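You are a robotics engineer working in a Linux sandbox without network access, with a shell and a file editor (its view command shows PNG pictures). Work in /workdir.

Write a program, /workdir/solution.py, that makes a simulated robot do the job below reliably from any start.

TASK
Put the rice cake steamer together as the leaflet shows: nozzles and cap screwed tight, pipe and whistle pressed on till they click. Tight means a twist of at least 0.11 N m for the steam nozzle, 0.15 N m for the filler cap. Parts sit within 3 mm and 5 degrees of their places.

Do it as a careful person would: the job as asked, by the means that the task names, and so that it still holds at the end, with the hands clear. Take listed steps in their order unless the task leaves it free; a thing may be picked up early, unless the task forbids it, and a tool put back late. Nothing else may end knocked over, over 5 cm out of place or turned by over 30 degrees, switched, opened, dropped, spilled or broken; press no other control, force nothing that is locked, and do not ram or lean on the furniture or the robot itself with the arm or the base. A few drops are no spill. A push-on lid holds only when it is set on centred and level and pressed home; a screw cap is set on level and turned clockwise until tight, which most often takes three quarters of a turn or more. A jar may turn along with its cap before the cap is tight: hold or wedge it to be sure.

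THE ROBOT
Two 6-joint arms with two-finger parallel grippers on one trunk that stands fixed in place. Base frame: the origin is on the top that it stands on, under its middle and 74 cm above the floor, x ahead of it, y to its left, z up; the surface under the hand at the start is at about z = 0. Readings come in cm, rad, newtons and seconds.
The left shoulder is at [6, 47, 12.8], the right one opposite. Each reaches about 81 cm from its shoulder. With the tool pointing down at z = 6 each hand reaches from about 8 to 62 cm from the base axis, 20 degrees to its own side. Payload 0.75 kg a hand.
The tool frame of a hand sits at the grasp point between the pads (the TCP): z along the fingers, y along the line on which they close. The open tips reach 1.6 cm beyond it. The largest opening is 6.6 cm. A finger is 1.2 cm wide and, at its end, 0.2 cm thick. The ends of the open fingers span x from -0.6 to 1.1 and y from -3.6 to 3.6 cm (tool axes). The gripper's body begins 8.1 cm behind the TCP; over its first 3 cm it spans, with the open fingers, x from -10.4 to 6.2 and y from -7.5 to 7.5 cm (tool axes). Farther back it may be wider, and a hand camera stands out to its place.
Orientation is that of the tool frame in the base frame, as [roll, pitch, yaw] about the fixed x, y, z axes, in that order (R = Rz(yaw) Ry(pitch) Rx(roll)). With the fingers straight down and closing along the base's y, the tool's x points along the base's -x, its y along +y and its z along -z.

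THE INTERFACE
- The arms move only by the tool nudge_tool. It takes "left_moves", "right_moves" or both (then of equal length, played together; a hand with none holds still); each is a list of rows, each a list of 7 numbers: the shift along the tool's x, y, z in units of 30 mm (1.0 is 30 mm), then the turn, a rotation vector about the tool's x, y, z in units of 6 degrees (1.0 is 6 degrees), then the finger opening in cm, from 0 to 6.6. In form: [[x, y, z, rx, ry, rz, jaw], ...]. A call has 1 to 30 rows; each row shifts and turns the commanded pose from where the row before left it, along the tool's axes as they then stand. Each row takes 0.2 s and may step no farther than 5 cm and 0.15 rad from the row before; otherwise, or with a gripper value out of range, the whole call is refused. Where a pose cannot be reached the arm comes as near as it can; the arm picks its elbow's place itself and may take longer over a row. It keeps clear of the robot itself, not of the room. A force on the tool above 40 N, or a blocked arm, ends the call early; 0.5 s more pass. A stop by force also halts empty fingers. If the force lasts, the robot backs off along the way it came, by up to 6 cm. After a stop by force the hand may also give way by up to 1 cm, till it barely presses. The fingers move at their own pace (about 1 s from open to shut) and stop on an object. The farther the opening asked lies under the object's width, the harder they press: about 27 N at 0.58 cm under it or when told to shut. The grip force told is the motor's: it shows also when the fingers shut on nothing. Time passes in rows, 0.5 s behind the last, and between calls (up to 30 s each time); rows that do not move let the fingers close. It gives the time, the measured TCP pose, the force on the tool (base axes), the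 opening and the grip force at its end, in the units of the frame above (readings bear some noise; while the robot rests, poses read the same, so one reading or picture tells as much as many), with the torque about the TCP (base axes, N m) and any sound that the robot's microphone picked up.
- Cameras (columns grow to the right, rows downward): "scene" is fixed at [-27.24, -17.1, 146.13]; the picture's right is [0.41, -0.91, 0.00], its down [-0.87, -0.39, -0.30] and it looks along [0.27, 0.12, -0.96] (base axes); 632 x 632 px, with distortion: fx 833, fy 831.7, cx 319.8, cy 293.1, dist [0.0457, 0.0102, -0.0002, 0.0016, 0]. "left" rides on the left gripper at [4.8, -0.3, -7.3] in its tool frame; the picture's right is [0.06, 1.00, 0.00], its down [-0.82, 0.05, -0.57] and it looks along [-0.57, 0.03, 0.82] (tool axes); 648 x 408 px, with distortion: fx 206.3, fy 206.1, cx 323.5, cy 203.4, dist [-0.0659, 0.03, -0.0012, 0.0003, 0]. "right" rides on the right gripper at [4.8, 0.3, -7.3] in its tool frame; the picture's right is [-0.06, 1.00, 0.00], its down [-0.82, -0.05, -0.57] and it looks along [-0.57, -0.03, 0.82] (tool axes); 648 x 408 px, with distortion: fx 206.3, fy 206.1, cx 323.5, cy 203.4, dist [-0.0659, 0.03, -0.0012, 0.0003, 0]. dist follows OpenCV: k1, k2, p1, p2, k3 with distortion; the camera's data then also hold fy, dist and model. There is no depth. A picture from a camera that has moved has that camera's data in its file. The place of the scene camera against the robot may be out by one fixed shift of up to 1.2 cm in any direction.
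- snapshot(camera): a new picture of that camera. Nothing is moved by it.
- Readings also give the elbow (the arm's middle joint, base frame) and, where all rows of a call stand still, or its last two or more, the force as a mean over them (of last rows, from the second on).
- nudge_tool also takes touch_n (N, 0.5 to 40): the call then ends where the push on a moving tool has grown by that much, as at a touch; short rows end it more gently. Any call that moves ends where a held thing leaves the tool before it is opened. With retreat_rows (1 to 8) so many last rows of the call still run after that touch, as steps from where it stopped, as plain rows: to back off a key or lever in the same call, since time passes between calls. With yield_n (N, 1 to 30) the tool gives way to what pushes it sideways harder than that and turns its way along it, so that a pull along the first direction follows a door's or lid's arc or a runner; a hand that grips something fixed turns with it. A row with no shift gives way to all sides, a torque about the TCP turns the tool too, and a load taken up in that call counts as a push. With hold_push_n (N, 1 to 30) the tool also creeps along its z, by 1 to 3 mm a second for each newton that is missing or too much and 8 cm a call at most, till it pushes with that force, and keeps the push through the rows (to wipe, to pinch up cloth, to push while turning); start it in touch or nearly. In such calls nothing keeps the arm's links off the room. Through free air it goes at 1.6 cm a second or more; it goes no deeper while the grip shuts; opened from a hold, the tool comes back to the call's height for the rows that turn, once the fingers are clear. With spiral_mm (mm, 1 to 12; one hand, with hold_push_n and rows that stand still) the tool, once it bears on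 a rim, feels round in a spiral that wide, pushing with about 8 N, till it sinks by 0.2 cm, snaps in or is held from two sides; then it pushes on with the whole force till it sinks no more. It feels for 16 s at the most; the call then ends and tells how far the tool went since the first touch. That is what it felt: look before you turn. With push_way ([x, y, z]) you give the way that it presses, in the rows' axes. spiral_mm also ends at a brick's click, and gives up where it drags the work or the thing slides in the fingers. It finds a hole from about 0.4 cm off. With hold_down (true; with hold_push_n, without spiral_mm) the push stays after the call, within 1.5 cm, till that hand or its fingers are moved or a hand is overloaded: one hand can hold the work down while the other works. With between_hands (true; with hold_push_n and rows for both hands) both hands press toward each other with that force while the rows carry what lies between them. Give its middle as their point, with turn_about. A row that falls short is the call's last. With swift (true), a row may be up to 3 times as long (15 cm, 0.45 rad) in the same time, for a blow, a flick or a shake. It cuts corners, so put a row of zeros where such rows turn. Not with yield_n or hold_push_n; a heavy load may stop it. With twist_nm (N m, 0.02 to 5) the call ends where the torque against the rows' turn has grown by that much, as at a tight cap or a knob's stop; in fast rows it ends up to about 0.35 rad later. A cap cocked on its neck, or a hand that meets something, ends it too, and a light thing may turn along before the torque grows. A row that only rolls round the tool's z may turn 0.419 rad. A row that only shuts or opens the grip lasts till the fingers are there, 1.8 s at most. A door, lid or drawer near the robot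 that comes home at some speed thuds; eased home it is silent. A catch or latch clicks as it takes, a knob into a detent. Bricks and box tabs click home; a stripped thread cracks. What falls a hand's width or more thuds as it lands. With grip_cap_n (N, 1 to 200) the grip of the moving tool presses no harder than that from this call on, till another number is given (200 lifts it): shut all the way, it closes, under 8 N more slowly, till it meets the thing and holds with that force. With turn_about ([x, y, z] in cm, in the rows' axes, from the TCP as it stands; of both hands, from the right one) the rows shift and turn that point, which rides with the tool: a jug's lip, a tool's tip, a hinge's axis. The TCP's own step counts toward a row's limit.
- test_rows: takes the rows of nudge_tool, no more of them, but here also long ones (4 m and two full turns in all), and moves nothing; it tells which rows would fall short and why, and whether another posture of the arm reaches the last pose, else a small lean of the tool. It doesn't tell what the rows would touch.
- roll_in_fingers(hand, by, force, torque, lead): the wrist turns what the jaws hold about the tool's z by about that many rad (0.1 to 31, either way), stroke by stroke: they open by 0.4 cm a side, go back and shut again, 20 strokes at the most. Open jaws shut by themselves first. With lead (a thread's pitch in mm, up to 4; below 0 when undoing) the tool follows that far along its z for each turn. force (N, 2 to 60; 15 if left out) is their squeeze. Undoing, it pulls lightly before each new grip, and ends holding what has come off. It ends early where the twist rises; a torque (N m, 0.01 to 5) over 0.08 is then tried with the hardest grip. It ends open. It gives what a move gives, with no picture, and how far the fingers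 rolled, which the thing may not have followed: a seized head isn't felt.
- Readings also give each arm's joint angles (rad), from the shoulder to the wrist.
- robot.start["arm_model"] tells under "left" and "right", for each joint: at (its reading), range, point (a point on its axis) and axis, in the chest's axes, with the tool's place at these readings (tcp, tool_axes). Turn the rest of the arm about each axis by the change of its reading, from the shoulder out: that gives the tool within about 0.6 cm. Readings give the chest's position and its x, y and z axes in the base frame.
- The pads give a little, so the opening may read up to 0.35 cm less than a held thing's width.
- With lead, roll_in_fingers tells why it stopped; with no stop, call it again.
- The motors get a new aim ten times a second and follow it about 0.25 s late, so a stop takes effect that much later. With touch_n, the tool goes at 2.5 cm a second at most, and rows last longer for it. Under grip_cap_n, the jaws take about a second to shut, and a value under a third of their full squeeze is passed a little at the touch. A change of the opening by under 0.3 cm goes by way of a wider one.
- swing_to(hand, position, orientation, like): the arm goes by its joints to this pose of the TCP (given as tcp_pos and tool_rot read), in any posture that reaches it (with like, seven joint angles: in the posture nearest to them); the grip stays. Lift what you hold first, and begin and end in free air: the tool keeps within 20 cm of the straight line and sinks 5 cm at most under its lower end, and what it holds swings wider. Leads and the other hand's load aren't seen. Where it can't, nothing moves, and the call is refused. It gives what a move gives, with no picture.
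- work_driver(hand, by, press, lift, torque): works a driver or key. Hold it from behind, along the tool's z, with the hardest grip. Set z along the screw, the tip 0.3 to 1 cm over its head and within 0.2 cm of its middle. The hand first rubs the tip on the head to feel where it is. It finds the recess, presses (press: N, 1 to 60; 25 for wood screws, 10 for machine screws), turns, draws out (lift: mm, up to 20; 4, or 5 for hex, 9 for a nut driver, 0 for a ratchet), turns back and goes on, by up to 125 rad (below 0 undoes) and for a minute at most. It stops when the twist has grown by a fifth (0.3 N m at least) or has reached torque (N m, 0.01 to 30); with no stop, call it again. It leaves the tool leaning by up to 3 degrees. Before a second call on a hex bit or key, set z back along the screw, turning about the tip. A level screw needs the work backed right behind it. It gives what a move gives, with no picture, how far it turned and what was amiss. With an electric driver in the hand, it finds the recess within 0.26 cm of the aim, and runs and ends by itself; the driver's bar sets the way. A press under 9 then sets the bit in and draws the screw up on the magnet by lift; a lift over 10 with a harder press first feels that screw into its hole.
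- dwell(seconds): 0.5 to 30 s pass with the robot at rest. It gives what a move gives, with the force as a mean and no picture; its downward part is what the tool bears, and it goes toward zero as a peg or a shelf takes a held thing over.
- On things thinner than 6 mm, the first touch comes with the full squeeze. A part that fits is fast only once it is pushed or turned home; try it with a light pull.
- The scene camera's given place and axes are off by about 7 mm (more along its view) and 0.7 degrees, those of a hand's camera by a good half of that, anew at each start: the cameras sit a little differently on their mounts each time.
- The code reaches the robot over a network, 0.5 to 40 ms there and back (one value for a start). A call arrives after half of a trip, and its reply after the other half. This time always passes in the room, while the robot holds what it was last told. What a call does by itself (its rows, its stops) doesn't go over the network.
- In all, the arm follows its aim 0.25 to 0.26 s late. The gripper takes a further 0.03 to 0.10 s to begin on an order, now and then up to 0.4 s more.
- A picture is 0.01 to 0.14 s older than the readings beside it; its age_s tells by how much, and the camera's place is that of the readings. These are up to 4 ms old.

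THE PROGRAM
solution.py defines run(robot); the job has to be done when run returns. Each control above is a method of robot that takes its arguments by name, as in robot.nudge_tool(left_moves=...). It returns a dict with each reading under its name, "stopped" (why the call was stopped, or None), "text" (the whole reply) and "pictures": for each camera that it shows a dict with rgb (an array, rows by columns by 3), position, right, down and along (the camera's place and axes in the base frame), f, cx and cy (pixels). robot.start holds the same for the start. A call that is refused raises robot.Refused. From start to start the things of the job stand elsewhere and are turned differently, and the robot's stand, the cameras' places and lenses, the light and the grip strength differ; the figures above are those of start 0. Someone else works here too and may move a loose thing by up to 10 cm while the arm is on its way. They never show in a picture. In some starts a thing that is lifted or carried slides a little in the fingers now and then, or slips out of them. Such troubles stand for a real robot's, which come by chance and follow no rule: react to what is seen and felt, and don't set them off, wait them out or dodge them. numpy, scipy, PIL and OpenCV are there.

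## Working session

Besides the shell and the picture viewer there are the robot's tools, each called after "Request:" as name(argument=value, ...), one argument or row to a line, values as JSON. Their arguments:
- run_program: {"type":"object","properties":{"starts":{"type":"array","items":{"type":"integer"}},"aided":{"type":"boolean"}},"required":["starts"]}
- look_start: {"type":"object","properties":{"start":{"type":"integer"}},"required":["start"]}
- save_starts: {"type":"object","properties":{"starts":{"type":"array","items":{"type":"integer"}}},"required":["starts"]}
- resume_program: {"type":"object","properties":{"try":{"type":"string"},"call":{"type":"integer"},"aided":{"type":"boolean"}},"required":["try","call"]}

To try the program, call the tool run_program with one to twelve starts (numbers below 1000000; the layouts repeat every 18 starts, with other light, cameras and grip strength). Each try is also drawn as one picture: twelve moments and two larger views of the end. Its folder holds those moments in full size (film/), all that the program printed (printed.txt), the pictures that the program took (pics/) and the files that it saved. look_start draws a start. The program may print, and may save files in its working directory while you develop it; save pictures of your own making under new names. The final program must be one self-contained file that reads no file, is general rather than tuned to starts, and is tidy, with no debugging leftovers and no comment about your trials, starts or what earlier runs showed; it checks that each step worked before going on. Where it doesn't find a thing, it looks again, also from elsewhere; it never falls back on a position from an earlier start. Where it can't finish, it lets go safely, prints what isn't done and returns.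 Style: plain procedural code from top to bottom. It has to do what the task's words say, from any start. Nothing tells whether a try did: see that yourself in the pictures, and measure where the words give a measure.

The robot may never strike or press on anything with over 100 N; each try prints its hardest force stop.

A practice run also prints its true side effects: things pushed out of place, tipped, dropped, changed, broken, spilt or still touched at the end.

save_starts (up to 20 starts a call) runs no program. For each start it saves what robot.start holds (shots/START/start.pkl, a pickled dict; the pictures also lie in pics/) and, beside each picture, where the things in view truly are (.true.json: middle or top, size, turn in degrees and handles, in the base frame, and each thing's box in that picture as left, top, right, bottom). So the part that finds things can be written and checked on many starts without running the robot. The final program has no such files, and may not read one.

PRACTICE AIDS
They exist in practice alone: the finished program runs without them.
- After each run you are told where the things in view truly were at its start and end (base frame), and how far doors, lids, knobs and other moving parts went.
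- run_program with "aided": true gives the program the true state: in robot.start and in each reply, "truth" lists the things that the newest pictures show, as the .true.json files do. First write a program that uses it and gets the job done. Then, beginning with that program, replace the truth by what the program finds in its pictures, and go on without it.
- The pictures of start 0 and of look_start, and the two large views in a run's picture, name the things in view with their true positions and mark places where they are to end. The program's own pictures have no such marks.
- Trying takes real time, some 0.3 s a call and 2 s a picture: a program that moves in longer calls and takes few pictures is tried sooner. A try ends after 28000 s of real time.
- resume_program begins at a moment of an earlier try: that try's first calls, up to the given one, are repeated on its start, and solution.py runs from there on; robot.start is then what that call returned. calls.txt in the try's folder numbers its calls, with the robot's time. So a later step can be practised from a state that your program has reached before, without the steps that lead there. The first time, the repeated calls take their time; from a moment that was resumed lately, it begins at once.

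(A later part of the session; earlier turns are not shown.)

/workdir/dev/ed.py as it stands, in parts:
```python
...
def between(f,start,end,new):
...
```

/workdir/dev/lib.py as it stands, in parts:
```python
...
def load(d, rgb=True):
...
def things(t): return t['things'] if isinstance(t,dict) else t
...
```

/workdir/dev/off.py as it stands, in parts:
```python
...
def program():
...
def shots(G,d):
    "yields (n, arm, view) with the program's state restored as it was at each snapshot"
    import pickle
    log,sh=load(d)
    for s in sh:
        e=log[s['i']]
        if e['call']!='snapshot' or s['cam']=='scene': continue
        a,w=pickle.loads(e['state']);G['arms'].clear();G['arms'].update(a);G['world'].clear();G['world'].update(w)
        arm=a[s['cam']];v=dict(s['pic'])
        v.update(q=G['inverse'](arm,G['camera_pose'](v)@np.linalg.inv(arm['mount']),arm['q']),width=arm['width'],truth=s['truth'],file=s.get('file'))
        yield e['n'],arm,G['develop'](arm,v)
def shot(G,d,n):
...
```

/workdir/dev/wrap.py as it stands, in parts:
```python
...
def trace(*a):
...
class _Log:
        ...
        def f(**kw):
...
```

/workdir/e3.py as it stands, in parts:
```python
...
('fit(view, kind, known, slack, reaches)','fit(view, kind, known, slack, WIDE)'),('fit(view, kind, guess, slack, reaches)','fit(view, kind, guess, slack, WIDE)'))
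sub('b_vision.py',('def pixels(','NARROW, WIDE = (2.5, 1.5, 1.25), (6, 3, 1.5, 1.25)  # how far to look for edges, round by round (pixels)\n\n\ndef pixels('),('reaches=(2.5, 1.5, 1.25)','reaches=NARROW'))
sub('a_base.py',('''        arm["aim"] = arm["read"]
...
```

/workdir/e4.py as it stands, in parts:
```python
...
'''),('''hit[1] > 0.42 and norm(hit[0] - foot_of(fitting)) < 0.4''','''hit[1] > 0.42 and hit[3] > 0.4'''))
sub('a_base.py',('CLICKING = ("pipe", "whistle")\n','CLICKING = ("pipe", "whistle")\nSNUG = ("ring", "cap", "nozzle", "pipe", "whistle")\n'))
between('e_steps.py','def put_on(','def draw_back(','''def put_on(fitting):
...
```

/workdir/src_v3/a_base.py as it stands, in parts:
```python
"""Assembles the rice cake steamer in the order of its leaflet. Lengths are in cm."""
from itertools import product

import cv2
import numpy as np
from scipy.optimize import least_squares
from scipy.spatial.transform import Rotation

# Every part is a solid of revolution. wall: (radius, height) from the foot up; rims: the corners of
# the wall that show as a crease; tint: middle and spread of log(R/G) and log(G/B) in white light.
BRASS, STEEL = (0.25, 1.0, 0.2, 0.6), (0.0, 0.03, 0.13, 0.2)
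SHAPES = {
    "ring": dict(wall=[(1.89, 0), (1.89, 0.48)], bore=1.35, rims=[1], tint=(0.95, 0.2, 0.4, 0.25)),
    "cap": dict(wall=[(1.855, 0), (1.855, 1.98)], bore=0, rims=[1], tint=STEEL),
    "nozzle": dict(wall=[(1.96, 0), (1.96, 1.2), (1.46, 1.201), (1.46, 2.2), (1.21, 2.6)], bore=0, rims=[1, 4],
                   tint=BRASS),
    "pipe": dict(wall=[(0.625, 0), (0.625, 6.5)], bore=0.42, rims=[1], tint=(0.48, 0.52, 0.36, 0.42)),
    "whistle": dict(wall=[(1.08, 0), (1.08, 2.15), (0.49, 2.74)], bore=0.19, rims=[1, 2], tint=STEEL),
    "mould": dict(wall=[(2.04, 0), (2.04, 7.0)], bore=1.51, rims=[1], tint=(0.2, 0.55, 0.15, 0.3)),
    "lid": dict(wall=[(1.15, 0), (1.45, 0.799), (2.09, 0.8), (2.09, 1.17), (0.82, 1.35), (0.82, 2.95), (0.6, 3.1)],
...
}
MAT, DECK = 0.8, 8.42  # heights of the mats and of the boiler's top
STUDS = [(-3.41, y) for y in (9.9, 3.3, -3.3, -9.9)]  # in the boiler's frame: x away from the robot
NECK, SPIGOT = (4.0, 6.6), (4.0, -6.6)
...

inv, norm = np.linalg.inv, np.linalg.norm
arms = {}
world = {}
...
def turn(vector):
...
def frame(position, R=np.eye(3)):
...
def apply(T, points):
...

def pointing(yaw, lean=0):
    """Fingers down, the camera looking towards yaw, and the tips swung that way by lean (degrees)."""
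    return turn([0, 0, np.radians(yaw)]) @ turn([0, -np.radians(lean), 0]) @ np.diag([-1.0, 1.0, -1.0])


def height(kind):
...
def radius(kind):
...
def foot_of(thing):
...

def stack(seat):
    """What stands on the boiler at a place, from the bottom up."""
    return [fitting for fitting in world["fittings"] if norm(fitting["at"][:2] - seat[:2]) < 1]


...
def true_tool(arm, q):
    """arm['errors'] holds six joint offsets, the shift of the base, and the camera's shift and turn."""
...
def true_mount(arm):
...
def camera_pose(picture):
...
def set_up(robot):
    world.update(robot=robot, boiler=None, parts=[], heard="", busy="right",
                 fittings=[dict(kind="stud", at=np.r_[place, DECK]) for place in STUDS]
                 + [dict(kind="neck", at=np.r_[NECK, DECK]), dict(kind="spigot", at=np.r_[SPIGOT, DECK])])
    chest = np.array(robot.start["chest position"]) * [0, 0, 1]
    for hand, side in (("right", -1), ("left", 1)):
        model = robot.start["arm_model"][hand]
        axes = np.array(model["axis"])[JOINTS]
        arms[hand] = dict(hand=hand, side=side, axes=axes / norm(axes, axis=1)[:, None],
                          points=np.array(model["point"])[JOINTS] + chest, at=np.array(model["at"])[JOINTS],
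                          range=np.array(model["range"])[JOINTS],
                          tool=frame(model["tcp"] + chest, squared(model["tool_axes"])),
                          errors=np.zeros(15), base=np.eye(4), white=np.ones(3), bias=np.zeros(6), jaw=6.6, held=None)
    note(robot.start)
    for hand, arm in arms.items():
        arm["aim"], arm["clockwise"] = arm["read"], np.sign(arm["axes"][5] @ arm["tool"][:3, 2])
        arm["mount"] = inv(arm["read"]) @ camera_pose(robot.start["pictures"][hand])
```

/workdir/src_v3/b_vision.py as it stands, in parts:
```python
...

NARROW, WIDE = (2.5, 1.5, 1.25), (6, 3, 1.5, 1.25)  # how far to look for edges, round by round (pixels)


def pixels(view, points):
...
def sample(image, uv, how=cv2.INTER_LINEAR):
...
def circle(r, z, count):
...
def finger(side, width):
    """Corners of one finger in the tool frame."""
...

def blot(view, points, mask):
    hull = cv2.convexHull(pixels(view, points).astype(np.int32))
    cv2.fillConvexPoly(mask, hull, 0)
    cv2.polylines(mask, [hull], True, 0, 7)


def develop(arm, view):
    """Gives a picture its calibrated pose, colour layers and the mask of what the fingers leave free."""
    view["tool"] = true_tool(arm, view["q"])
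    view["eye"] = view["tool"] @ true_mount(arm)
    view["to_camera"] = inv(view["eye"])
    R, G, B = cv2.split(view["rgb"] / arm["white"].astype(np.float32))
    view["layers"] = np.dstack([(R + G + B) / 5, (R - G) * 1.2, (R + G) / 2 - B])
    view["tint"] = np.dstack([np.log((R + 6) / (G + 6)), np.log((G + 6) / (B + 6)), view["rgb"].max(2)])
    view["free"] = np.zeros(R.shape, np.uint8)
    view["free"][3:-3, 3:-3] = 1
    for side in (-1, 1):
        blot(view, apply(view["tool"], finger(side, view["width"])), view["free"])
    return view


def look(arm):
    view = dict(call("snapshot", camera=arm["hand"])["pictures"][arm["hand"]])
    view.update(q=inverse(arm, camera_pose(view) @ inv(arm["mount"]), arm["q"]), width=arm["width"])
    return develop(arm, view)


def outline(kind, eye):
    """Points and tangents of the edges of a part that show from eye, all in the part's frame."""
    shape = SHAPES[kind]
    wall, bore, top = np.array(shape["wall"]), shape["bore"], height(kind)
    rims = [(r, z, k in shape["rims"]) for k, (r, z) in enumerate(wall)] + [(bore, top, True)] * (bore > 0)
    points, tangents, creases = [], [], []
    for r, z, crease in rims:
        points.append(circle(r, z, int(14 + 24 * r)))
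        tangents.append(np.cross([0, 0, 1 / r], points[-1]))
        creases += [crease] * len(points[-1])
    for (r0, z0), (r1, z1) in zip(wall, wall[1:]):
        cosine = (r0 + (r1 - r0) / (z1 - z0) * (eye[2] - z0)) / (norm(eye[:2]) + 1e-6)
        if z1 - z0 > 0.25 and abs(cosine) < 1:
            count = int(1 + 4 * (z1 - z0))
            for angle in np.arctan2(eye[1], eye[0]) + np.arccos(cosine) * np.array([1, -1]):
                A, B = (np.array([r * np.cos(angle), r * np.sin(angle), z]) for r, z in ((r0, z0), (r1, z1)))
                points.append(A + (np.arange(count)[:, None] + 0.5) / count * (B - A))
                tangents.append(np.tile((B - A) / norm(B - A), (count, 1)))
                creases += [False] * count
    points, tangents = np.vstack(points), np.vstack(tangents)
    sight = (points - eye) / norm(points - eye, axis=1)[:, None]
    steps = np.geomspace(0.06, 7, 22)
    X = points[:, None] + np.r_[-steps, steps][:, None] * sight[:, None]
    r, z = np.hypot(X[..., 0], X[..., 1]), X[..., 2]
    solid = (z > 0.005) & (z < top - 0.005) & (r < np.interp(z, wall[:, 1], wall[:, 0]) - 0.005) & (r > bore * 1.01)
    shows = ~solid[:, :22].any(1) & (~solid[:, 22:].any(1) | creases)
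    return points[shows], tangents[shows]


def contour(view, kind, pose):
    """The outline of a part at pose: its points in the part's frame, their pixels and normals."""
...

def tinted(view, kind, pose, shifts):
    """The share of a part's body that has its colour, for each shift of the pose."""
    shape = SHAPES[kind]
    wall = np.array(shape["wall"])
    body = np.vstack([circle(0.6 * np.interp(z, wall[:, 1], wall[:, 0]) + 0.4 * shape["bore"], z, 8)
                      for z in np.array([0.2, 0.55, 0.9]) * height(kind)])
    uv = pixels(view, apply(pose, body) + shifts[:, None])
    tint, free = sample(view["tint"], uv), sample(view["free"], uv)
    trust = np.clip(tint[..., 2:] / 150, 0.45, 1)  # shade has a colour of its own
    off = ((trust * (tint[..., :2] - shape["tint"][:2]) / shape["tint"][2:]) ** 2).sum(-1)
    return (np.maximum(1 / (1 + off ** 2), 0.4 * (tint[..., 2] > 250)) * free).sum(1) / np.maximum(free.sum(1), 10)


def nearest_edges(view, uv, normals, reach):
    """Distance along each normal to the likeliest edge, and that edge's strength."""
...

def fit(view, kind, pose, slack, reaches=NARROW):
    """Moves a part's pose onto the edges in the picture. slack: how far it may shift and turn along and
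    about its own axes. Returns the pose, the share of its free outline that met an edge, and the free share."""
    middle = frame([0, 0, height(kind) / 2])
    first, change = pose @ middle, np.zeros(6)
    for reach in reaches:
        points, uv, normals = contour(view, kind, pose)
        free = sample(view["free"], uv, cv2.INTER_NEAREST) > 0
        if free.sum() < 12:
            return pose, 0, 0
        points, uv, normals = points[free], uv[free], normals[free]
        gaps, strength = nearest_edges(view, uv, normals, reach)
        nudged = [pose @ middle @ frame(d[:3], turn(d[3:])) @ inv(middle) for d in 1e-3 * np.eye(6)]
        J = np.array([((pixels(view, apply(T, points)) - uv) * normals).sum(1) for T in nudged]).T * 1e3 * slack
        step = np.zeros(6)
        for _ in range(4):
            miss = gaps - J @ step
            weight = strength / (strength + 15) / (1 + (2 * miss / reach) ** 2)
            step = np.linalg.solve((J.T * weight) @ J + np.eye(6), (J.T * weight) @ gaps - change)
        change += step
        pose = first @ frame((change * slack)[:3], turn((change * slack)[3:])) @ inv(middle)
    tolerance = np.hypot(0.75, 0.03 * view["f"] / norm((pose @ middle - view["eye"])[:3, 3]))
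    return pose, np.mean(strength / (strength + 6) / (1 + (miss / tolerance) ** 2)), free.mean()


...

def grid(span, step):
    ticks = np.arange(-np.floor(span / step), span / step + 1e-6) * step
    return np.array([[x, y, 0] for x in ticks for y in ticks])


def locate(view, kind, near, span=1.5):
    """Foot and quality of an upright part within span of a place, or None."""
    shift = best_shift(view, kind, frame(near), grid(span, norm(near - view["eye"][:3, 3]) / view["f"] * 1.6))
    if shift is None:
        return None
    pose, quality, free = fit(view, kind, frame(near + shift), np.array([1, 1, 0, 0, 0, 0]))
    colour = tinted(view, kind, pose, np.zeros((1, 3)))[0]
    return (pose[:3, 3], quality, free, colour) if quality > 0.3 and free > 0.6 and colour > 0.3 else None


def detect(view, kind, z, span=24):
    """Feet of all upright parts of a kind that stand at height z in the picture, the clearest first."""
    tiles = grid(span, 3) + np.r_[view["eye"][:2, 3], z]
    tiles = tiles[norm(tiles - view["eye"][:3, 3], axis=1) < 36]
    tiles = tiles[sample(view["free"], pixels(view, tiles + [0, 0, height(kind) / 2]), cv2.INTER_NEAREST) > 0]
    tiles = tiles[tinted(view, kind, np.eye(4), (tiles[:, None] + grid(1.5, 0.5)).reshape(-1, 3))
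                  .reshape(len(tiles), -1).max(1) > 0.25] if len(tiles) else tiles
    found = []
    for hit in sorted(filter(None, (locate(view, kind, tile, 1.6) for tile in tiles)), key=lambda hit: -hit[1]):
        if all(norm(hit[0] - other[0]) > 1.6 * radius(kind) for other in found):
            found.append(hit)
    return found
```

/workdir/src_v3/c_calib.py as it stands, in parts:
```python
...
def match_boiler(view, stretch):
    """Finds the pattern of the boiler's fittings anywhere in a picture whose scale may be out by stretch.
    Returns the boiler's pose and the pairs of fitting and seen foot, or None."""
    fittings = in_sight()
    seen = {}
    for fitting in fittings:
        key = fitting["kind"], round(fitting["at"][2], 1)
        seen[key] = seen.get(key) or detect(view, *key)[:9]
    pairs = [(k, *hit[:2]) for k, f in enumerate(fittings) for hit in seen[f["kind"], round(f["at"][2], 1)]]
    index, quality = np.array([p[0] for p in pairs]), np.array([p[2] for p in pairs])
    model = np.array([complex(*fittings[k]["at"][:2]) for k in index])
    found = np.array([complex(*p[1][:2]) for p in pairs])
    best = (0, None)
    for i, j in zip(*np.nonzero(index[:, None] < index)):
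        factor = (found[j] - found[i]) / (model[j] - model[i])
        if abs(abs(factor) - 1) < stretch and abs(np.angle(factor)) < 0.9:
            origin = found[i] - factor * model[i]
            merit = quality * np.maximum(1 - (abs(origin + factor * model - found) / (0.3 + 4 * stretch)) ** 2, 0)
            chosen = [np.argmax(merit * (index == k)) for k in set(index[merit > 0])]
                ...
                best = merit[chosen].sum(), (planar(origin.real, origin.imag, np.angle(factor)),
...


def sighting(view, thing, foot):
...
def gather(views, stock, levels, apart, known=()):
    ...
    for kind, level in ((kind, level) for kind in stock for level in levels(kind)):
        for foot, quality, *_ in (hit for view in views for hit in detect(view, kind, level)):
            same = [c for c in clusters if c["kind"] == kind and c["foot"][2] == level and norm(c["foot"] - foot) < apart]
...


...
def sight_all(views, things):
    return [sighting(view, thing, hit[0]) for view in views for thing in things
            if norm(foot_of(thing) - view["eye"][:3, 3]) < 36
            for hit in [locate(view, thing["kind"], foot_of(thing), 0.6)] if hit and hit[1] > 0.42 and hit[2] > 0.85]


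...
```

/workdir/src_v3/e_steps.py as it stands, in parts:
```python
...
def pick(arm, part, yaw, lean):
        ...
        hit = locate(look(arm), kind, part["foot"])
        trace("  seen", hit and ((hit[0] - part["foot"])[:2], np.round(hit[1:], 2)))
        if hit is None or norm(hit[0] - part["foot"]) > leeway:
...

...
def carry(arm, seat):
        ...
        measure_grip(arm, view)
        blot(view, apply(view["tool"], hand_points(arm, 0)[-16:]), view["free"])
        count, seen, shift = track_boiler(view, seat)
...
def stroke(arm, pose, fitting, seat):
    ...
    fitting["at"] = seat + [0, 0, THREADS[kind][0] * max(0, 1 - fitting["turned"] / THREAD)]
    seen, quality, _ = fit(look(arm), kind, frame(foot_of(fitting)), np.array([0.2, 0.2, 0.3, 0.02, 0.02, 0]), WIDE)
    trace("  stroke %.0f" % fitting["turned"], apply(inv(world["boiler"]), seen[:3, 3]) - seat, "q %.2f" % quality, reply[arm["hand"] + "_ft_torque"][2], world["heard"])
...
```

View /workdir/v/a.png

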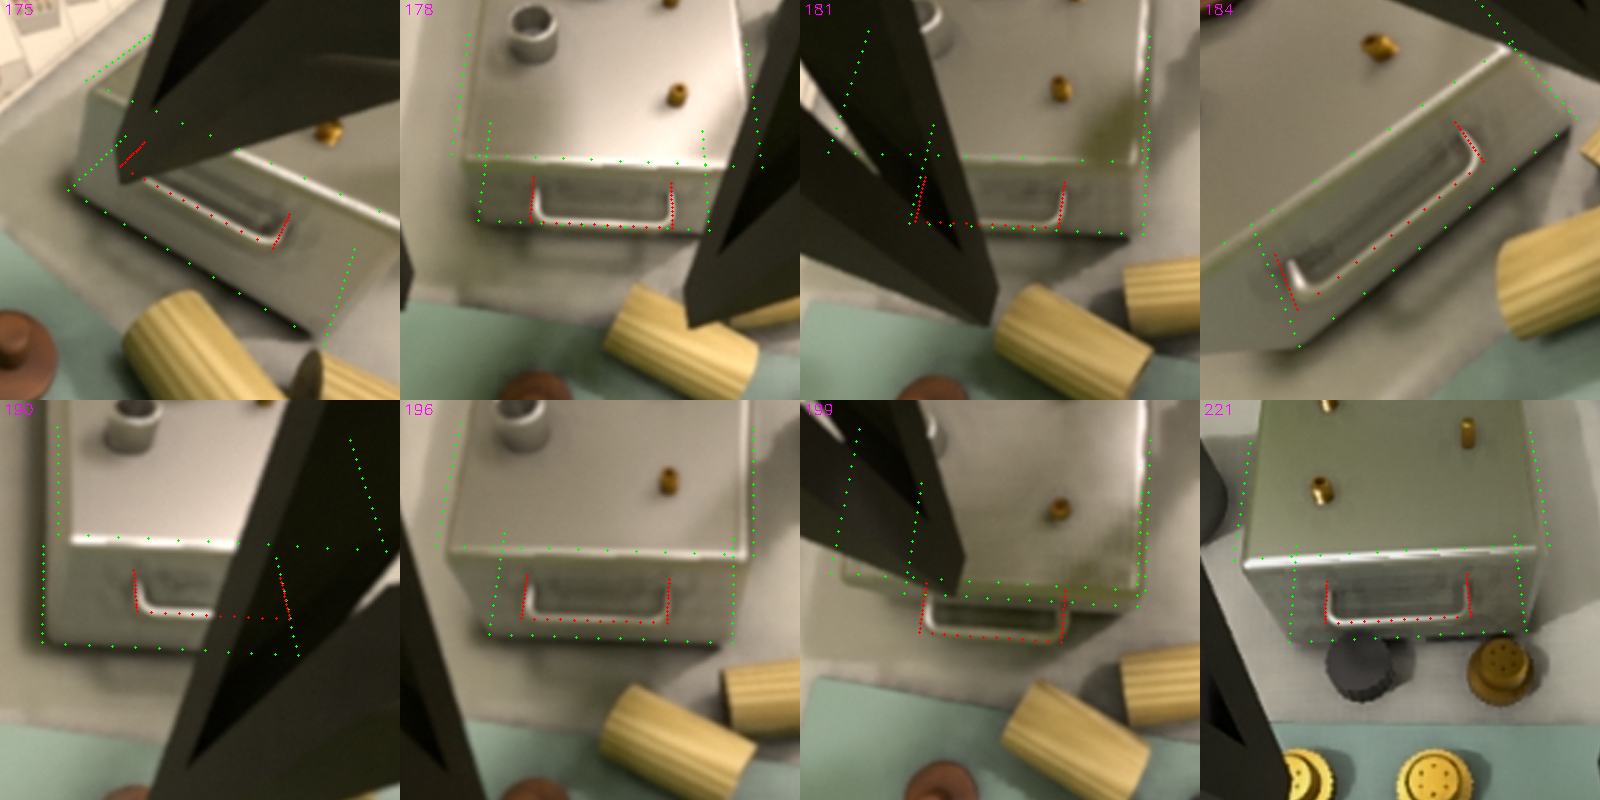

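```bash
cd /workdir && python3 - <<'EOF'
from dev.ed import *
sub('a_base.py',
('from itertools import product\n','from collections import namedtuple\nfrom itertools import product\n'),
('from scipy.optimize import least_squares\n','from scipy.ndimage import gaussian_filter, maximum_filter\nfrom scipy.optimize import least_squares\n'),
('''# the wall that show as a crease; tint: middle and spread of log(R/G) and log(G/B) in white light.''',
 '''# the wall that show as a crease; bore, socket: radius of the hole in its top and in its foot;
# tint: middle and spread of log(R/G) and log(G/B) in white light.'''),
('bore=1.35, rims=[1], tint=(0.95','bore=1.35, socket=1.35, rims=[1], tint=(0.95'),
('(1.855, 1.98)], bore=0, rims','(1.855, 1.98)], bore=0, socket=1.35, rims'),
('''(1.21, 2.6)], bore=0, rims=[1, 4],
                   tint=BRASS)''','''(1.21, 2.6)], bore=0, socket=0.52,
                   rims=[1, 4], tint=BRASS)'''),
('bore=0.42, rims','bore=0.42, socket=0.42, rims'),
('bore=0.19, rims','bore=0.19, socket=0.68, rims'),
('bore=1.51, rims','bore=1.51, socket=1.51, rims'),
('''MAT, DECK = 0.8, 8.42  # heights of the mats and of the boiler's top
''','''TUBES = ("ring", "pipe", "mould")  # alike at both ends
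MAT, DECK = 0.8, 8.42  # heights of the mats and of the boiler's top
BODY, HANDLES = np.array([[0, 0, 0], [7.2, 13.7, DECK]]), np.array([[0, 0, 6.3], [3.8, 16.3, 0.7]])  # middle, half size
'''),
('inv, norm = np.linalg.inv, np.linalg.norm\n','UP = np.array([0, 0, 1.0])\ninv, norm = np.linalg.inv, np.linalg.norm\n'),
('''def pointing(yaw''','''def tipping(axis):
    """The shortest turn that takes the vertical onto an axis."""
    about = np.cross(UP, axis)
    return turn(about / (norm(about) + 1e-9) * np.arctan2(norm(about), axis[2]))


def pointing(yaw'''),
('''def stack(seat):''','''def pose_of(thing):
    """Only a part that does not stand upright has an axis noted."""
    return frame(foot_of(thing), tipping(thing.get("axis", UP)))


def stack(seat):'''),
('''        arm["mount"] = inv(arm["read"]) @ camera_pose(robot.start["pictures"][hand])
''','''        picture = robot.start["pictures"][hand]
        arm["mount"] = inv(arm["read"]) @ camera_pose(picture)
        arm["lens"] = dict({key: picture[key] for key in ("f", "fy", "cx", "cy", "dist")}, size=picture["rgb"].shape[:2])
'''))
between('b_vision.py','def develop(arm','def look(arm)','''def view_from(arm, tool, width):
    """The hand camera at a tool pose, with the mask of what the fingers leave free."""
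    eye = tool @ true_mount(arm)
    view = dict(arm["lens"], tool=tool, eye=eye, to_camera=inv(eye), free=np.zeros(arm["lens"]["size"], np.uint8))
    view["free"][3:-3, 3:-3] = 1
    for side in (-1, 1):
        blot(view, apply(tool, finger(side, width)))
    return view


def develop(arm, view):
    """Gives a picture its calibrated pose and its colour layers."""
    view.update(view_from(arm, true_tool(arm, view["q"]), view["width"]))
    R, G, B = cv2.split(view["rgb"] / arm["white"].astype(np.float32))
    view["layers"] = np.dstack([(R + G + B) / 5, (R - G) * 1.2, (R + G) / 2 - B])
    view["tint"] = np.dstack([np.log((R + 6) / (G + 6)), np.log((G + 6) / (B + 6)), view["rgb"].max(2)])
    return view


''')
sub('b_vision.py',
('''def blot(view, points, mask):
    hull = cv2.convexHull(pixels(view, points).astype(np.int32))
    cv2.fillConvexPoly(mask, hull, 0)
    cv2.polylines(mask, [hull], True, 0, 7)
''','''def blot(view, points):
    hull = cv2.convexHull(pixels(view, points).astype(np.int32))
    cv2.fillConvexPoly(view["free"], hull, 0)
    cv2.polylines(view["free"], [hull], True, 0, 7)
'''),
('(pixels)\n','(pixels)\nHit = namedtuple("Hit", "foot axis quality free colour")\n'),
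('''    points, tangents, creases = [], [], []
''','''    if eye[2] < 0:
        rims = [(wall[0, 0], 0, True)] + rims[1:] + [(shape.get("socket"), 0, True)] * ("socket" in shape)
    points, tangents, creases = [], [], []
'''),
('''    tint, free = sample(view["tint"], uv), sample(view["free"], uv)
    trust = np.clip(tint[..., 2:] / 150, 0.45, 1)  # shade has a colour of its own
    off = ((trust * (tint[..., :2] - shape["tint"][:2]) / shape["tint"][2:]) ** 2).sum(-1)
    return (np.maximum(1 / (1 + off ** 2), 0.4 * (tint[..., 2] > 250)) * free).sum(1) / np.maximum(free.sum(1), 10)
''','''    free = sample(view["free"], uv)
    return (colour_match(kind, sample(view["tint"], uv)) * free).sum(1) / np.maximum(free.sum(1), 10)
'''),
('''def tinted(view''','''def colour_match(kind, tint):
    trust = np.clip(tint[..., 2:] / 150, 0.45, 1)  # shade has a colour of its own
    off = ((trust * (tint[..., :2] - SHAPES[kind]["tint"][:2]) / SHAPES[kind]["tint"][2:]) ** 2).sum(-1)
    return np.maximum(1 / (1 + off ** 2), 0.4 * (tint[..., 2] > 250))


def tinted(view'''))
between('b_vision.py','def fit(view','def grid(span','''def edge_terms(view, kind, pose, reach):
    """For each point of a part's outline: whether it is free, how it moves with the part's pose, how far its
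    likeliest edge is and how strong, and how near counts as on it."""
    middle = frame([0, 0, height(kind) / 2])
    points, uv, normals = contour(view, kind, pose)
    nudged = [pose @ middle @ frame(d[:3], turn(d[3:])) @ inv(middle) for d in 1e-3 * np.eye(6)]
    J = np.array([((pixels(view, apply(T, points)) - uv) * normals).sum(1) for T in nudged]).T * 1e3
    tolerance = np.hypot(0.75, 0.03 * view["f"] / norm((pose @ middle - view["eye"])[:3, 3]))
    return (sample(view["free"], uv, cv2.INTER_NEAREST) > 0, J, *nearest_edges(view, uv, normals, reach),
            np.full(len(uv), tolerance))


def fit(views, kind, pose, slack, reaches=NARROW):
    """Moves a part's pose onto the edges in the pictures. slack: how far it may shift and turn along and
    about its own axes. Returns the pose, the share of its free outline that met an edge, and the free share."""
    middle = frame([0, 0, height(kind) / 2])
    first, change = pose @ middle, np.zeros(6)
    for reach in reaches:
        free, *terms = map(np.concatenate, zip(*(edge_terms(view, kind, pose, reach) for view in views)))
        if free.sum() < 12:
            return pose, 0, 0
        J, gaps, strength, tolerance = (term[free] for term in terms)
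        J, step = J * slack, np.zeros(6)
        for _ in range(4):
            miss = gaps - J @ step
            weight = strength / (strength + 15) / (1 + (2 * miss / reach) ** 2)
            step = np.linalg.solve((J.T * weight) @ J + np.eye(6), (J.T * weight) @ gaps - change)
        change += step
        pose = first @ frame((change * slack)[:3], turn((change * slack)[3:])) @ inv(middle)
    return pose, np.mean(strength / (strength + 6) / (1 + (miss / tolerance) ** 2)), free.mean()


def outline_match(view, kind, pose, shifts, probe=1.3):
    """How well a part's outline lies on edges, to within probe pixels, for each shift of the pose."""
    points, _, normals = contour(view, kind, pose)
    thin = 1 + len(points) // 60
    uv, normals = pixels(view, apply(pose, points[::thin]) + shifts[:, None]), probe * normals[::thin]
    across, along = (norm(sample(view["layers"], uv + d) - sample(view["layers"], uv - d), axis=2)
                     for d in (normals, normals[:, ::-1] * [1, -1]))
    free = sample(view["free"], uv, cv2.INTER_NEAREST)
    return (free * (across - along) / (across + along + 15)).sum(1) / np.maximum(free.sum(1), 0.7 * len(normals))


''')
between('b_vision.py','def locate(view','def detect(view','''def locate(view, kind, near, span=1.5, axis=None):
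    """Finds a part within span of a place: an upright one at that height, or one whose axis is about as given."""
    pose = frame(near, tipping(UP if axis is None else axis))
    shifts = grid(span, norm(near - view["eye"][:3, 3]) / view["f"] * 1.6)
    colour = tinted(view, kind, pose, shifts)
    shifts, colour = shifts[colour >= 0.3], colour[colour >= 0.3]
    edge = outline_match(view, kind, pose, shifts) if len(shifts) else np.zeros(1)
    if edge.max() <= 0.15:
        return None
    slack = np.array([1, 1, 0, 0, 0, 0] if axis is None else [0.1, 0.1, 0.1, 0.02, 0.02, 0])
    pose, quality, free = fit([view], kind, frame(shifts[np.argmax(edge * np.sqrt(colour))]) @ pose, slack)
    hit = Hit(pose[:3, 3], pose[:3, 2], quality, free, tinted(view, kind, pose, np.zeros((1, 3)))[0])
    return hit if hit.quality > 0.3 and hit.free > 0.6 and hit.colour > 0.3 else None


''')
sub('b_vision.py',('key=lambda hit: -hit[1])','key=lambda hit: -hit.quality)'),('norm(hit[0] - other[0])','norm(hit.foot - other.foot)'))
sub('c_calib.py',('(k, *hit[:2]) for k','(k, hit.foot, hit.quality) for k'),
('for foot, quality, *_ in (hit','for foot, _, quality, *_ in (hit'),
('sighting(view, thing, hit[0])','sighting(view, thing, hit.foot)'),
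('''            for hit in [locate(view, thing["kind"], foot_of(thing), 0.6)] if hit and hit[1] > 0.42 and hit[2] > 0.85]''',
 '''            for hit in [locate(view, thing["kind"], foot_of(thing), 0.6)]
            if hit and hit.quality > 0.42 and hit.free > 0.85]'''))
s=open('/workdir/src/e_steps.py').read()
s=s.replace('np.round(hit[1:], 2)','np.round(hit[2:], 2)').replace('hit[0]','hit.foot').replace('hit[1]','hit.quality').replace('hit[3]','hit.colour').replace('fit(view,','fit([view],').replace('fit(look(arm),','fit([look(arm)],').replace('[-16:]), view["free"])','[-16:]))')
open('/workdir/src/e_steps.py','w').write(s)
open('/workdir/src/c_hunt.py','w').write('''

# ---------------------------------------------------------------- searching for a part that lies anyhow

def outside(box, points, lift=0):
    """How far points, raised by lift, are outside a box of the boiler."""
    return (abs(apply(inv(world["boiler"]), points) + np.multiply.outer(lift, UP) - box[0]) - box[1]).max(-1)


def seen_from(view, points):
    """Whether points lie in the free part of a picture, near enough and not behind the boiler."""
    eye, ends = (apply(inv(world["boiler"]), p) for p in (view["eye"][:3, 3], points))
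    crossings = (np.array([-BODY[1], BODY[1]]) - eye) / (ends - eye + 1e-9)[..., None, :]
    enters, leaves = crossings.min(-2).max(-1), crossings.max(-2).min(-1)
    return ((sample(view["free"], pixels(view, points), cv2.INTER_NEAREST) > 0) & (norm(ends - eye, axis=-1) < 42)
            & ((enters > leaves) | (enters > 1) | (leaves < 0)))


def hull(kind, pose):
    return apply(pose, np.vstack([circle(radius(kind), z, 8) for z in (0, height(kind))]))


def suspects(views, kind):
    """Places where the pictures agree on something of a part's colour, the likeliest first."""
    cells = np.moveaxis(np.mgrid[-9:52, -64:65, 0.5:14], 0, -1)
    votes, voters = np.zeros((2, *cells.shape[:3]))
    for view in views:
        likely = colour_match(kind, view["tint"])
        if SHAPES[kind]["tint"] == STEEL:  # grey says little, but the part stands out from what it lies on
            grey = np.log(view["tint"][..., 2] + 10).astype(np.float32)
            likely = likely * np.minimum(2.5 * abs(grey - cv2.blur(grey, (41, 41))), 1)
        sees = seen_from(view, cells)
        votes += sees * sample(cv2.blur(likely, (5, 5)), pixels(view, cells))
        voters += sees
    room = (outside(BODY, cells) > 0) & (leaflet_gap(cells) > -3)
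    score = gaussian_filter(room * votes / (voters + 1), max(height(kind) / 4, radius(kind) / 2), mode="constant")
    peaks = (score == maximum_filter(score, 3)) & room & (score > 0.1 * score.max())
    return cells[peaks][np.argsort(-score[peaks])]


def attitudes(kind, count=300):
    """Directions spread evenly over those in which a part's axis may point."""
    z, angle = np.linspace(1, -1, count), np.pi * (3 - np.sqrt(5)) * np.arange(count)
    axes = np.c_[np.sqrt(1 - z * z) * np.cos(angle), np.sqrt(1 - z * z) * np.sin(angle), z]
    return axes[z > (0 if kind in TUBES else -0.75)]


def examine(views, kind, middle):
    """The quality and the pose of the best fit of a part about a place, in any attitude."""
    views = sorted((view for view in views if seen_from(view, middle[None])[0]),
                   key=lambda view: norm(view["eye"][:3, 3] - middle))[:5]
    if len(views) < 2:
        return 0, None
    shifts = np.array(list(product(np.arange(-1.5, 1.6, 0.5), repeat=3)))
    guesses = []
    for axis in attitudes(kind, 100 + 30 * int(height(kind))):
        pose = frame(middle - axis * height(kind) / 2, tipping(axis))
        colour = np.mean([tinted(view, kind, pose, shifts) for view in views], axis=0)
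        best = np.argsort(-colour)[:len(shifts) if SHAPES[kind]["tint"] == STEEL else 40]
        if colour.max() > 0.3:
            merit = colour[best] * sum(outline_match(view, kind, pose, shifts[best], 3) for view in views[:3])
            guesses.append((merit.max(), frame(shifts[best[merit.argmax()]]) @ pose))
    fits = [fit(views, kind, pose, np.array([0.5, 0.5, 0.5, 0.2, 0.2, 0]), (6, 4) + WIDE[1:])
            for _, pose in sorted(guesses, key=lambda guess: -guess[0])[:12]]
    return max(((quality * (free > 0.5), pose) for pose, quality, free in fits), key=lambda f: f[0], default=(0, None))


def leaflet_gap(points):
    x, y, z = np.moveaxis(points, -1, 0)
    return np.max([33 + 0.25 * z - x, abs(y) - 36, z - 25], axis=0)
''')
EOF
cat > t64.py <<'EOF'
# offline test of the search on a drop run
from dev.off import *
import pickle,time
G=program();d=sys.argv[1]
log,_=load(d,False)
import dev.off
marks={l.split()[-1]:int(l.split()[0]) for l in open('runs/%s/trace.txt'%d) if '== mark' in l}
V=[(n,arm['hand'],v) for n,arm,v in shots(G,d) if n>marks['b']]
truth={}
for n,h,v in V:
    for t in things(v['truth']):
        truth[t['name'],tuple(np.round(np.array(t['centre'])/1.5))]=t
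truth=list(truth.values());W=G['world'];out=[];tiles=[]
for hand in('left','right'):
    views=[v for n,h,v in V if h==hand]
    for part in [p for p in W['parts'] if p['kind'] in G['STOCK'][hand]]:
        hits=[h for h in (G['locate'](v,part['kind'],part['foot'],.6) for v in views[:5]) if h]
        if sum(h.quality**3 for h in hits)>.2: part['foot']=max(hits,key=lambda h:h.quality).foot
        else: G['forget'](part)
for hand in('left','right'):
    views=[v for n,h,v in V if h==hand]
    for kind,count in G['missing'](hand).items():
        vs=[dict(v,free=v['free'].copy()) for v in views]
        for v in vs:
            for t in W['parts']+W['fittings']:
                if t['kind']==kind or 1:
                    P=G['hull'](t['kind'],G['pose_of'](t))
                    if G['apply'](v['to_camera'],P)[:,2].min()>2: G['blot'](v,P)
        t0=time.time();S=G['suspects'](vs,kind);t1=time.time()
        T=[t for t in truth if t['name'].split()[-1]==kind and all(np.linalg.norm(G['foot_of'](p)[:2]-t['centre'][:2])>1.6 for p in W['parts'] if p['kind']==kind)]
        print(d,kind,count,'truth',[(t['centre'],t['tilt'],int(np.argmin(np.linalg.norm(S-t['centre'],axis=1))),np.linalg.norm(S-t['centre'],axis=1).min().round(1)) for t in T],'n',len(S),'t %.1f'%(t1-t0))
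        for i,m in enumerate(S[:int(sys.argv[2])]):
            t0=time.time();q,P=G['examine'](vs,kind,m)
            if q>.3:
                c=G['apply'](P,[0,0,G['height'](kind)/2])
                print('     %d q %.2f'%(i,q),c.round(1),'tilt %.0f'%np.degrees(np.arccos(P[2,2])),'t %.1f'%(time.time()-t0))
EOF
python3 - <<'EOF'
s=open('/workdir/dev/off.py').read()
s=s.replace("        arm=a[s['cam']];v=dict(s['pic'])\n","        arm=a[s['cam']];v=dict(s['pic'])\n        arm.setdefault('lens',dict({k:v[k] for k in('f','fy','cx','cy','dist')},size=v['rgb'].shape[:2]))\n")
open('/workdir/dev/off.py','w').write(s)
EOF
nproc; for i in 0 1 2 3 4 5 6 7; do (OMP_NUM_THREADS=1 python3 t64.py 034_start$i 6 > v/o$i.txt 2>&1 &) ; done; sleep 200; cat v/o[0-7].txt | cut -c1-220
```

```text
2
034_start1 mould 3 truth [([24.6, 19.5, 3.5], 0, 0, np.float64(1.7)), ([19.3, 36.5, 4.3], 0, 3, np.float64(1.0)), ([12.1, 35.7, 4.3], 0, 1, np.float64(0.4))] n 23 t 3.1
     0 q 0.77 [24.1 19.2  3.5] tilt 0 t 8.9
     1 q 0.78 [11.7 35.4  4.3] tilt 0 t 7.3
     2 q 0.34 [11.2 42.9  1.8] tilt 62 t 6.1
     3 q 0.80 [18.9 36.2  4.3] tilt 0 t 8.3
     5 q 0.47 [0.3 2.  7.5] tilt 75 t 6.0
034_start1 lid 2 truth [([20.1, 20.0, 1.6], 0, 0, np.float64(0.9)), ([17.0, 10.1, 10.0], 0, 1, np.float64(0.5))] n 43 t 3.0
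     0 q 0.61 [19.6 19.7  1.6] tilt 1 t 10.2
     1 q 0.71 [16.3  9.8 10. ] tilt 1 t 9.0
     2 q 0.56 [24.2 19.1  7.5] tilt 9 t 9.3
     5 q 0.38 [2.3 1.  6.7] tilt 57 t 7.0
034_start1 nozzle 2 truth [([20.3, 0.1, 9.7], 0, 2, np.float64(1.2)), ([20.5, -20.1, 2.1], 0, 0, np.float64(1.1))] n 60 t 2.5
     0 q 0.70 [ 19.6 -20.4   2.1] tilt 1 t 7.8
     1 q 0.37 [ 32.4 -59.9   2.5] tilt 52 t 5.8
     2 q 0.55 [19.6 -0.3  9.7] tilt 12 t 7.8
     4 q 0.41 [ 24.5 -58.8   3.7] tilt 54 t 3.8
034_start1 ring 1 truth [([9.3, -20.2, 1.7], 21, 14, np.float64(1.5))] n 65 t 2.0
     0 q 0.41 [  4.9 -59.1   3.8] tilt 79 t 1.9
     1 q 0.57 [ 12.6 -59.2   1.5] tilt 78 t 1.4
     2 q 0.52 [  9.  -60.    0.6] tilt 48 t 1.4
     3 q 0.36 [ 12.6 -58.3  13. ] tilt 35 t 1.9
     4 q 0.38 [ 10.7 -52.6   8.9] tilt 48 t 1.8
     5 q 0.37 [ 12.2 -51.3  10.1] tilt 47 t 1.5
034_start1 cap 1 truth [([17.4, -16.7, 2.6], 90, 1, np.float64(0.9))] n 134 t 1.3
     0 q 0.38 [2.7 1.5 9.9] tilt 80 t 3.5
     1 q 0.67 [ 16.5 -17.1   2.6] tilt 90 t 7.9
     2 q 0.42 [ -2.7 -44.4   2.8] tilt 86 t 4.4
     3 q 0.44 [-0.4 -2.6  4.6] tilt 38 t 7.9
     4 q 0.39 [ -0.8 -42.7   5.5] tilt 86 t 4.4
     5 q 0.47 [1.8 2.9 4. ] tilt 107 t 4.4
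```

```bash
cd /workdir && while pgrep -f t64.py >/dev/null; do sleep 5; done; cat v/o[02-7].txt | sed 's/np.float64//g' | awk '/truth/ || ($3+0>0.44)' | cut -c1-220
```

```text
034_start0 mould 2 truth [([21.5, 21.1, 2.8], 89, 0, (2.1)), ([15.5, 11.3, 11.9], 0, 1, (1.6))] n 23 t 2.6
     0 q 0.66 [21.1 21.9  2.8] tilt 90 t 7.9
     1 q 0.75 [15.3 12.  11.9] tilt 0 t 8.4
     5 q 0.48 [0.5 1.4 6.8] tilt 77 t 5.9
034_start0 lid 2 truth [([25.7, 22.8, 2.4], 0, 0, (1.4)), ([12.4, 27.8, 2.4], 0, 1, (1.3))] n 47 t 2.6
     0 q 0.61 [25.2 23.7  2.3] tilt 2 t 9.5
     1 q 0.70 [11.8 28.4  2.4] tilt 4 t 8.8
034_start0 nozzle 1 truth [([25.1, -28.4, 2.1], 0, 0, (1.8))] n 64 t 2.4
     0 q 0.71 [ 25.8 -27.5   2.1] tilt 1 t 8.1
034_start0 ring 1 truth [([7.2, -28.3, 1.7], 20, 11, (1.1))] n 77 t 2.5
034_start0 cap 1 truth [([12.0, -33.7, 1.8], 0, 15, (2.7))] n 143 t 2.3
     5 q 0.52 [ -7.3 -42.2   0.3] tilt 68 t 4.4
034_start0 whistle 1 truth [] n 281 t 2.6
     4 q 0.55 [ -1.  -47.    1.4] tilt 120 t 4.5
     5 q 0.54 [ -0.4 -46.6   2.5] tilt 120 t 4.8
034_start0 pipe 1 truth [([27.7, -22.8, 1.4], 90, 9, (1.4))] n 24 t 2.0
     1 q 0.48 [1.4 0.5 7.7] tilt 43 t 3.3
     4 q 0.46 [16.8 12.3 10.3] tilt 7 t 2.4
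034_start2 mould 2 truth [([7.3, 19.8, 2.0], 90, 1, (2.6)), ([13.2, 23.4, 2.8], 89, 0, (0.8))] n 19 t 1.8
     0 q 0.66 [13.5 23.4  2.8] tilt 89 t 8.3
     1 q 0.60 [ 7.6 19.8  2. ] tilt 90 t 8.3
034_start2 lid 3 truth [([18.5, 3.1, 10.0], 0, 1, (0.7)), ([20.6, 27.2, 2.4], 0, 0, (0.5)), ([9.7, 28.5, 2.4], 0, 2, (0.6))] n 37 t 2.5
     0 q 0.68 [20.9 27.   2.3] tilt 2 t 9.4
     1 q 0.66 [18.8  3.  10. ] tilt 1 t 9.1
     2 q 0.64 [10.  28.5  2.4] tilt 2 t 8.9
034_start2 nozzle 1 truth [([23.2, -14.4, 1.3], 0, 0, (1.4))] n 61 t 2.9
     0 q 0.70 [ 23.4 -14.5   1.2] tilt 0 t 8.7
034_start2 ring 1 truth [([4.1, -28.5, 1.9], 0, 6, (1.1))] n 73 t 1.8
     0 q 0.47 [  6.4 -58.8   1.6] tilt 81 t 1.7
     3 q 0.57 [ 13.8 -58.5   4.4] tilt 82 t 1.8
034_start2 cap 1 truth [([14.9, -13.8, 1.0], 0, 2, (1.5))] n 138 t 2.7
     2 q 0.58 [ 15.1 -13.9   1.1] tilt 1 t 7.6
     3 q 0.53 [-1.8 -1.7  5.1] tilt 56 t 7.1
034_start2 whistle 1 truth [] n 280 t 2.8
     4 q 0.46 [ 1.7 -4.7  3.4] tilt 40 t 5.3
034_start2 pipe 1 truth [([25.9, -29.7, 4.1], 0, 18, (1.3))] n 28 t 1.9
034_start3 mould 3 truth [([25.8, 32.6, 4.3], 0, 0, (1.5)), ([13.5, 21.5, 4.0], 159, 1, (0.9)), ([11.4, 35.0, 4.3], 0, 2, (1.1))] n 28 t 3.3
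     0 q 0.77 [26.2 33.   4.2] tilt 0 t 8.7
     1 q 0.77 [14.  21.8  4. ] tilt 21 t 8.4
     2 q 0.77 [11.7 35.3  4.3] tilt 0 t 7.3
034_start3 lid 1 truth [([32.1, 17.4, 1.6], 0, 0, (0.6))] n 47 t 2.4
     0 q 0.67 [32.6 17.9  1.5] tilt 1 t 8.8
     1 q 0.51 [26.2 32.9  8. ] tilt 3 t 9.1
034_start3 nozzle 3 truth [([17.0, 0.5, 9.7], 0, 3, (1.1)), ([19.0, -21.9, 2.1], 0, 6, (1.1)), ([11.6, -21.4, 2.1], 0, 5, (1.5))] n 73 t 2.9
     3 q 0.65 [17.8  0.8  9.7] tilt 2 t 7.8
     5 q 0.72 [ 12.7 -21.2   2.1] tilt 1 t 7.5
034_start3 ring 1 truth [([3.6, -28.9, 1.9], 0, 10, (2.4))] n 66 t 2.5
     1 q 0.48 [  8.7 -58.4   1.8] tilt 80 t 0.9
     2 q 0.49 [ 12.6 -59.5   0.6] tilt 48 t 1.6
034_start3 whistle 1 truth [] n 329 t 2.5
034_start3 pipe 1 truth [([25.8, -30.4, 4.1], 0, 12, (2.3))] n 32 t 2.7
034_start4 mould 4 truth [([27.9, 34.7, 4.3], 0, 0, (1.3)), ([21.1, 36.2, 4.3], 0, 3, (1.9)), ([13.9, 35.8, 4.3], 0, 2, (0.8)), ([8.3, 33.6, 4.3], 0, 1, (1.8))] n 25 t 1.6
     0 q 0.70 [28.8 34.2  4.3] tilt 0 t 8.1
     1 q 0.69 [ 9.2 33.3  4.4] tilt 1 t 8.6
     2 q 0.68 [14.8 35.5  4.4] tilt 0 t 8.5
     3 q 0.72 [22.  35.8  4.4] tilt 0 t 8.2
034_start4 lid 2 truth [([28.7, 28.2, 2.4], 0, 0, (0.4)), ([15.7, 6.9, 10.0], 0, 1, (0.6))] n 44 t 3.1
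     0 q 0.65 [29.5 27.7  2.4] tilt 1 t 9.2
     1 q 0.70 [16.3  6.5  9.9] tilt 1 t 9.1
     3 q 0.49 [28.8 34.1  8.1] tilt 3 t 9.1
034_start4 nozzle 2 truth [([21.9, -9.4, 9.7], 0, 3, (0.6)), ([18.8, -16.1, 1.9], 19, 0, (1.1))] n 80 t 2.6
     0 q 0.56 [ 19.1 -16.5   1.9] tilt 12 t 7.7
     3 q 0.63 [22.2 -9.8  9.7] tilt 0 t 7.6
034_start4 ring 1 truth [([7.3, -28.4, 1.6], 16, 11, (2.0))] n 65 t 2.0
     1 q 0.50 [  6.2 -58.9   1.9] tilt 80 t 1.8
     2 q 0.57 [ 14.5 -59.1   3. ] tilt 80 t 2.3
     3 q 0.48 [ 12.7 -57.8  12.1] tilt 80 t 1.9
034_start4 cap 1 truth [([14.6, -25.3, 1.8], 0, 10, (1.1))] n 156 t 2.5
034_start4 whistle 1 truth [] n 298 t 2.0
     4 q 0.47 [-1.9 -2.4  5.2] tilt 131 t 4.8
     5 q 0.45 [-0.1  5.4  4.7] tilt 39 t 3.1
034_start4 pipe 1 truth [([26.4, -20.1, 4.1], 0, 18, (0.9))] n 31 t 1.8
034_start5 mould 3 truth [([28.6, 34.9, 4.3], 0, 0, (2.0)), ([18.3, 26.2, 2.9], 90, 1, (2.9)), ([14.0, 33.9, 4.3], 0, 4, (1.7))] n 22 t 3.4
     0 q 0.72 [29.6 35.7  4.2] tilt 0 t 8.2
     1 q 0.68 [19.5 26.8  2.8] tilt 90 t 8.3
     2 q 0.49 [2.1 1.5 6.8] tilt 76 t 6.0
     4 q 0.80 [14.9 34.5  4.3] tilt 0 t 8.2
034_start5 lid 2 truth [([26.2, 20.0, 1.6], 0, 1, (1.3)), ([22.6, 26.1, 2.4], 0, 0, (1.7))] n 48 t 2.2
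     0 q 0.64 [23.8 26.8  2.3] tilt 2 t 8.6
     1 q 0.66 [27.4 20.7  1.5] tilt 1 t 8.8
     4 q 0.45 [29.5 35.8  7.7] tilt 13 t 9.2
034_start5 nozzle 2 truth [([23.6, -15.2, 1.3], 0, 1, (2.4)), ([18.5, -21.5, 2.1], 0, 4, (2.6)), ([11.1, -21.3, 2.1], 0, 66, (5.4)), ([3.7, -21.1, 2.1], 0, 66, (9.7))] n 69 t 2.1
     1 q 0.72 [ 25.7 -14.5   1.2] tilt 0 t 8.2
     4 q 0.75 [ 20.6 -20.9   2.1] tilt 0 t 7.5
034_start5 ring 1 truth [([8.1, -16.0, 0.7], 15, 12, (2.1))] n 54 t 2.3
     2 q 0.46 [  8.3 -59.9   6.6] tilt 74 t 1.8
     3 q 0.48 [ 11.3 -59.4   0.6] tilt 49 t 1.4
     4 q 0.57 [ 15.3 -58.4   1.5] tilt 81 t 1.7
034_start5 whistle 1 truth [] n 283 t 2.6
     0 q 0.46 [ 4.8 -0.5  5.3] tilt 98 t 9.7
     1 q 0.45 [ 4.7 -0.2  8.6] tilt 78 t 8.0
     2 q 0.51 [-0.9 -2.   5.2] tilt 132 t 8.5
034_start5 pipe 1 truth [([25.7, -29.6, 4.1], 0, 16, (3.4))] n 32 t 1.1
     1 q 0.47 [3.2 0.3 7.6] tilt 42 t 4.8
     5 q 0.46 [ 32.9 -63.3   5.6] tilt 51 t 4.3
034_start6 mould 2 truth [([27.7, 29.8, 4.3], 0, 0, (0.4)), ([12.0, 17.1, 2.1], 90, 1, (2.4))] n 20 t 3.2
     0 q 0.79 [27.8 30.2  4.3] tilt 0 t 8.3
     1 q 0.69 [12.2 17.3  2. ] tilt 90 t 8.3
034_start6 lid 2 truth [([20.0, 4.6, 11.8], 0, 1, (1.1)), ([16.4, 10.6, 10.0], 0, 0, (0.9))] n 36 t 2.6
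     0 q 0.68 [16.8 10.8  9.9] tilt 1 t 8.6
     3 q 0.50 [27.8 30.2  8. ] tilt 4 t 9.1
034_start6 nozzle 2 truth [([16.8, -4.0, 9.7], 0, 0, (1.3)), ([14.2, -7.3, 10.3], 21, 0, (3.6))] n 79 t 3.3
     0 q 0.68 [17.3 -3.8  9.7] tilt 0 t 8.3
034_start6 ring 1 truth [([9.5, -19.6, 0.3], 180, 19, (2.3))] n 75 t 3.0
034_start6 cap 1 truth [([11.0, -33.6, 1.8], 0, 22, (2.2))] n 138 t 3.3
     0 q 0.46 [3.4 1.6 5.7] tilt 116 t 7.7
     1 q 0.49 [3.2 1.1 5.5] tilt 80 t 6.5
     3 q 0.55 [-1.  -3.2  4.9] tilt 139 t 7.0
034_start6 whistle 1 truth [] n 294 t 2.2
     0 q 0.47 [3.1 1.4 6.5] tilt 112 t 6.4
     1 q 0.46 [3.9 0.1 8.2] tilt 111 t 6.0
     2 q 0.49 [2.6 2.8 5.3] tilt 116 t 6.2
     3 q 0.51 [-1.8 -4.2  3.2] tilt 47 t 7.5
     4 q 0.48 [ 1.5 -4.1  5.8] tilt 43 t 7.2
034_start6 pipe 1 truth [([24.5, -22.4, 1.4], 90, 11, (1.8))] n 30 t 1.2
     4 q 0.47 [15.6 11.3  9.3] tilt 86 t 2.6
034_start7 mould 4 truth [([24.7, 15.6, 2.1], 90, 0, (1.5)), ([20.8, 34.6, 4.3], 0, 3, (1.5)), ([13.4, 34.6, 4.3], 0, 2, (0.7)), ([6.5, 34.0, 4.3], 0, 1, (1.4))] n 27 t 2.5
     0 q 0.58 [25.5 15.4  2. ] tilt 90 t 8.3
     1 q 0.72 [ 7.5 33.9  4.3] tilt 1 t 8.5
     2 q 0.75 [14.4 34.5  4.3] tilt 0 t 8.6
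     3 q 0.77 [21.8 34.5  4.3] tilt 0 t 7.9
034_start7 lid 2 truth [([21.7, 5.2, 9.9], 127, 0, (0.5)), ([16.1, 9.2, 9.9], 127, 1, (1.1))] n 52 t 3.0
     0 q 0.65 [22.   5.7 10.5] tilt 51 t 8.7
     1 q 0.58 [17.   9.   9.8] tilt 129 t 9.2
034_start7 nozzle 2 truth [([27.9, -19.5, 2.1], 0, 2, (0.6)), ([13.3, 1.9, 10.2], 16, 5, (1.2))] n 62 t 2.2
     2 q 0.62 [ 28.3 -19.7   2.1] tilt 0 t 7.9
     5 q 0.48 [14.   2.   9.3] tilt 144 t 7.4
034_start7 ring 1 truth [([6.2, -28.8, 1.9], 0, 10, (1.9))] n 70 t 2.5
     1 q 0.52 [  7.  -57.9   2.7] tilt 80 t 1.6
     2 q 0.54 [ 12.4 -59.3   1.2] tilt 47 t 2.3
034_start7 cap 1 truth [([10.9, -29.1, 1.8], 0, 21, (1.5))] n 156 t 2.0
     3 q 0.51 [ 1.7 -4.1  5.3] tilt 139 t 7.9
     5 q 0.55 [ -2.5 -46.    5. ] tilt 60 t 3.5
034_start7 whistle 1 truth [] n 318 t 2.3
     2 q 0.47 [ 4.2 -0.7  4.8] tilt 118 t 7.9
     3 q 0.46 [ 0.2 -2.5  4.9] tilt 128 t 7.9
     4 q 0.48 [2.8 3.2 4.7] tilt 113 t 5.3
     5 q 0.54 [ -0.5 -45.7   3.7] tilt 120 t 3.3
034_start7 pipe 1 truth [([27.1, -22.5, 4.1], 0, 11, (1.2))] n 28 t 1.8
     1 q 0.47 [ 2.6 -0.1  7.8] tilt 41 t 3.3
     4 q 0.47 [23.6  6.1  8.9] tilt 66 t 2.8
```

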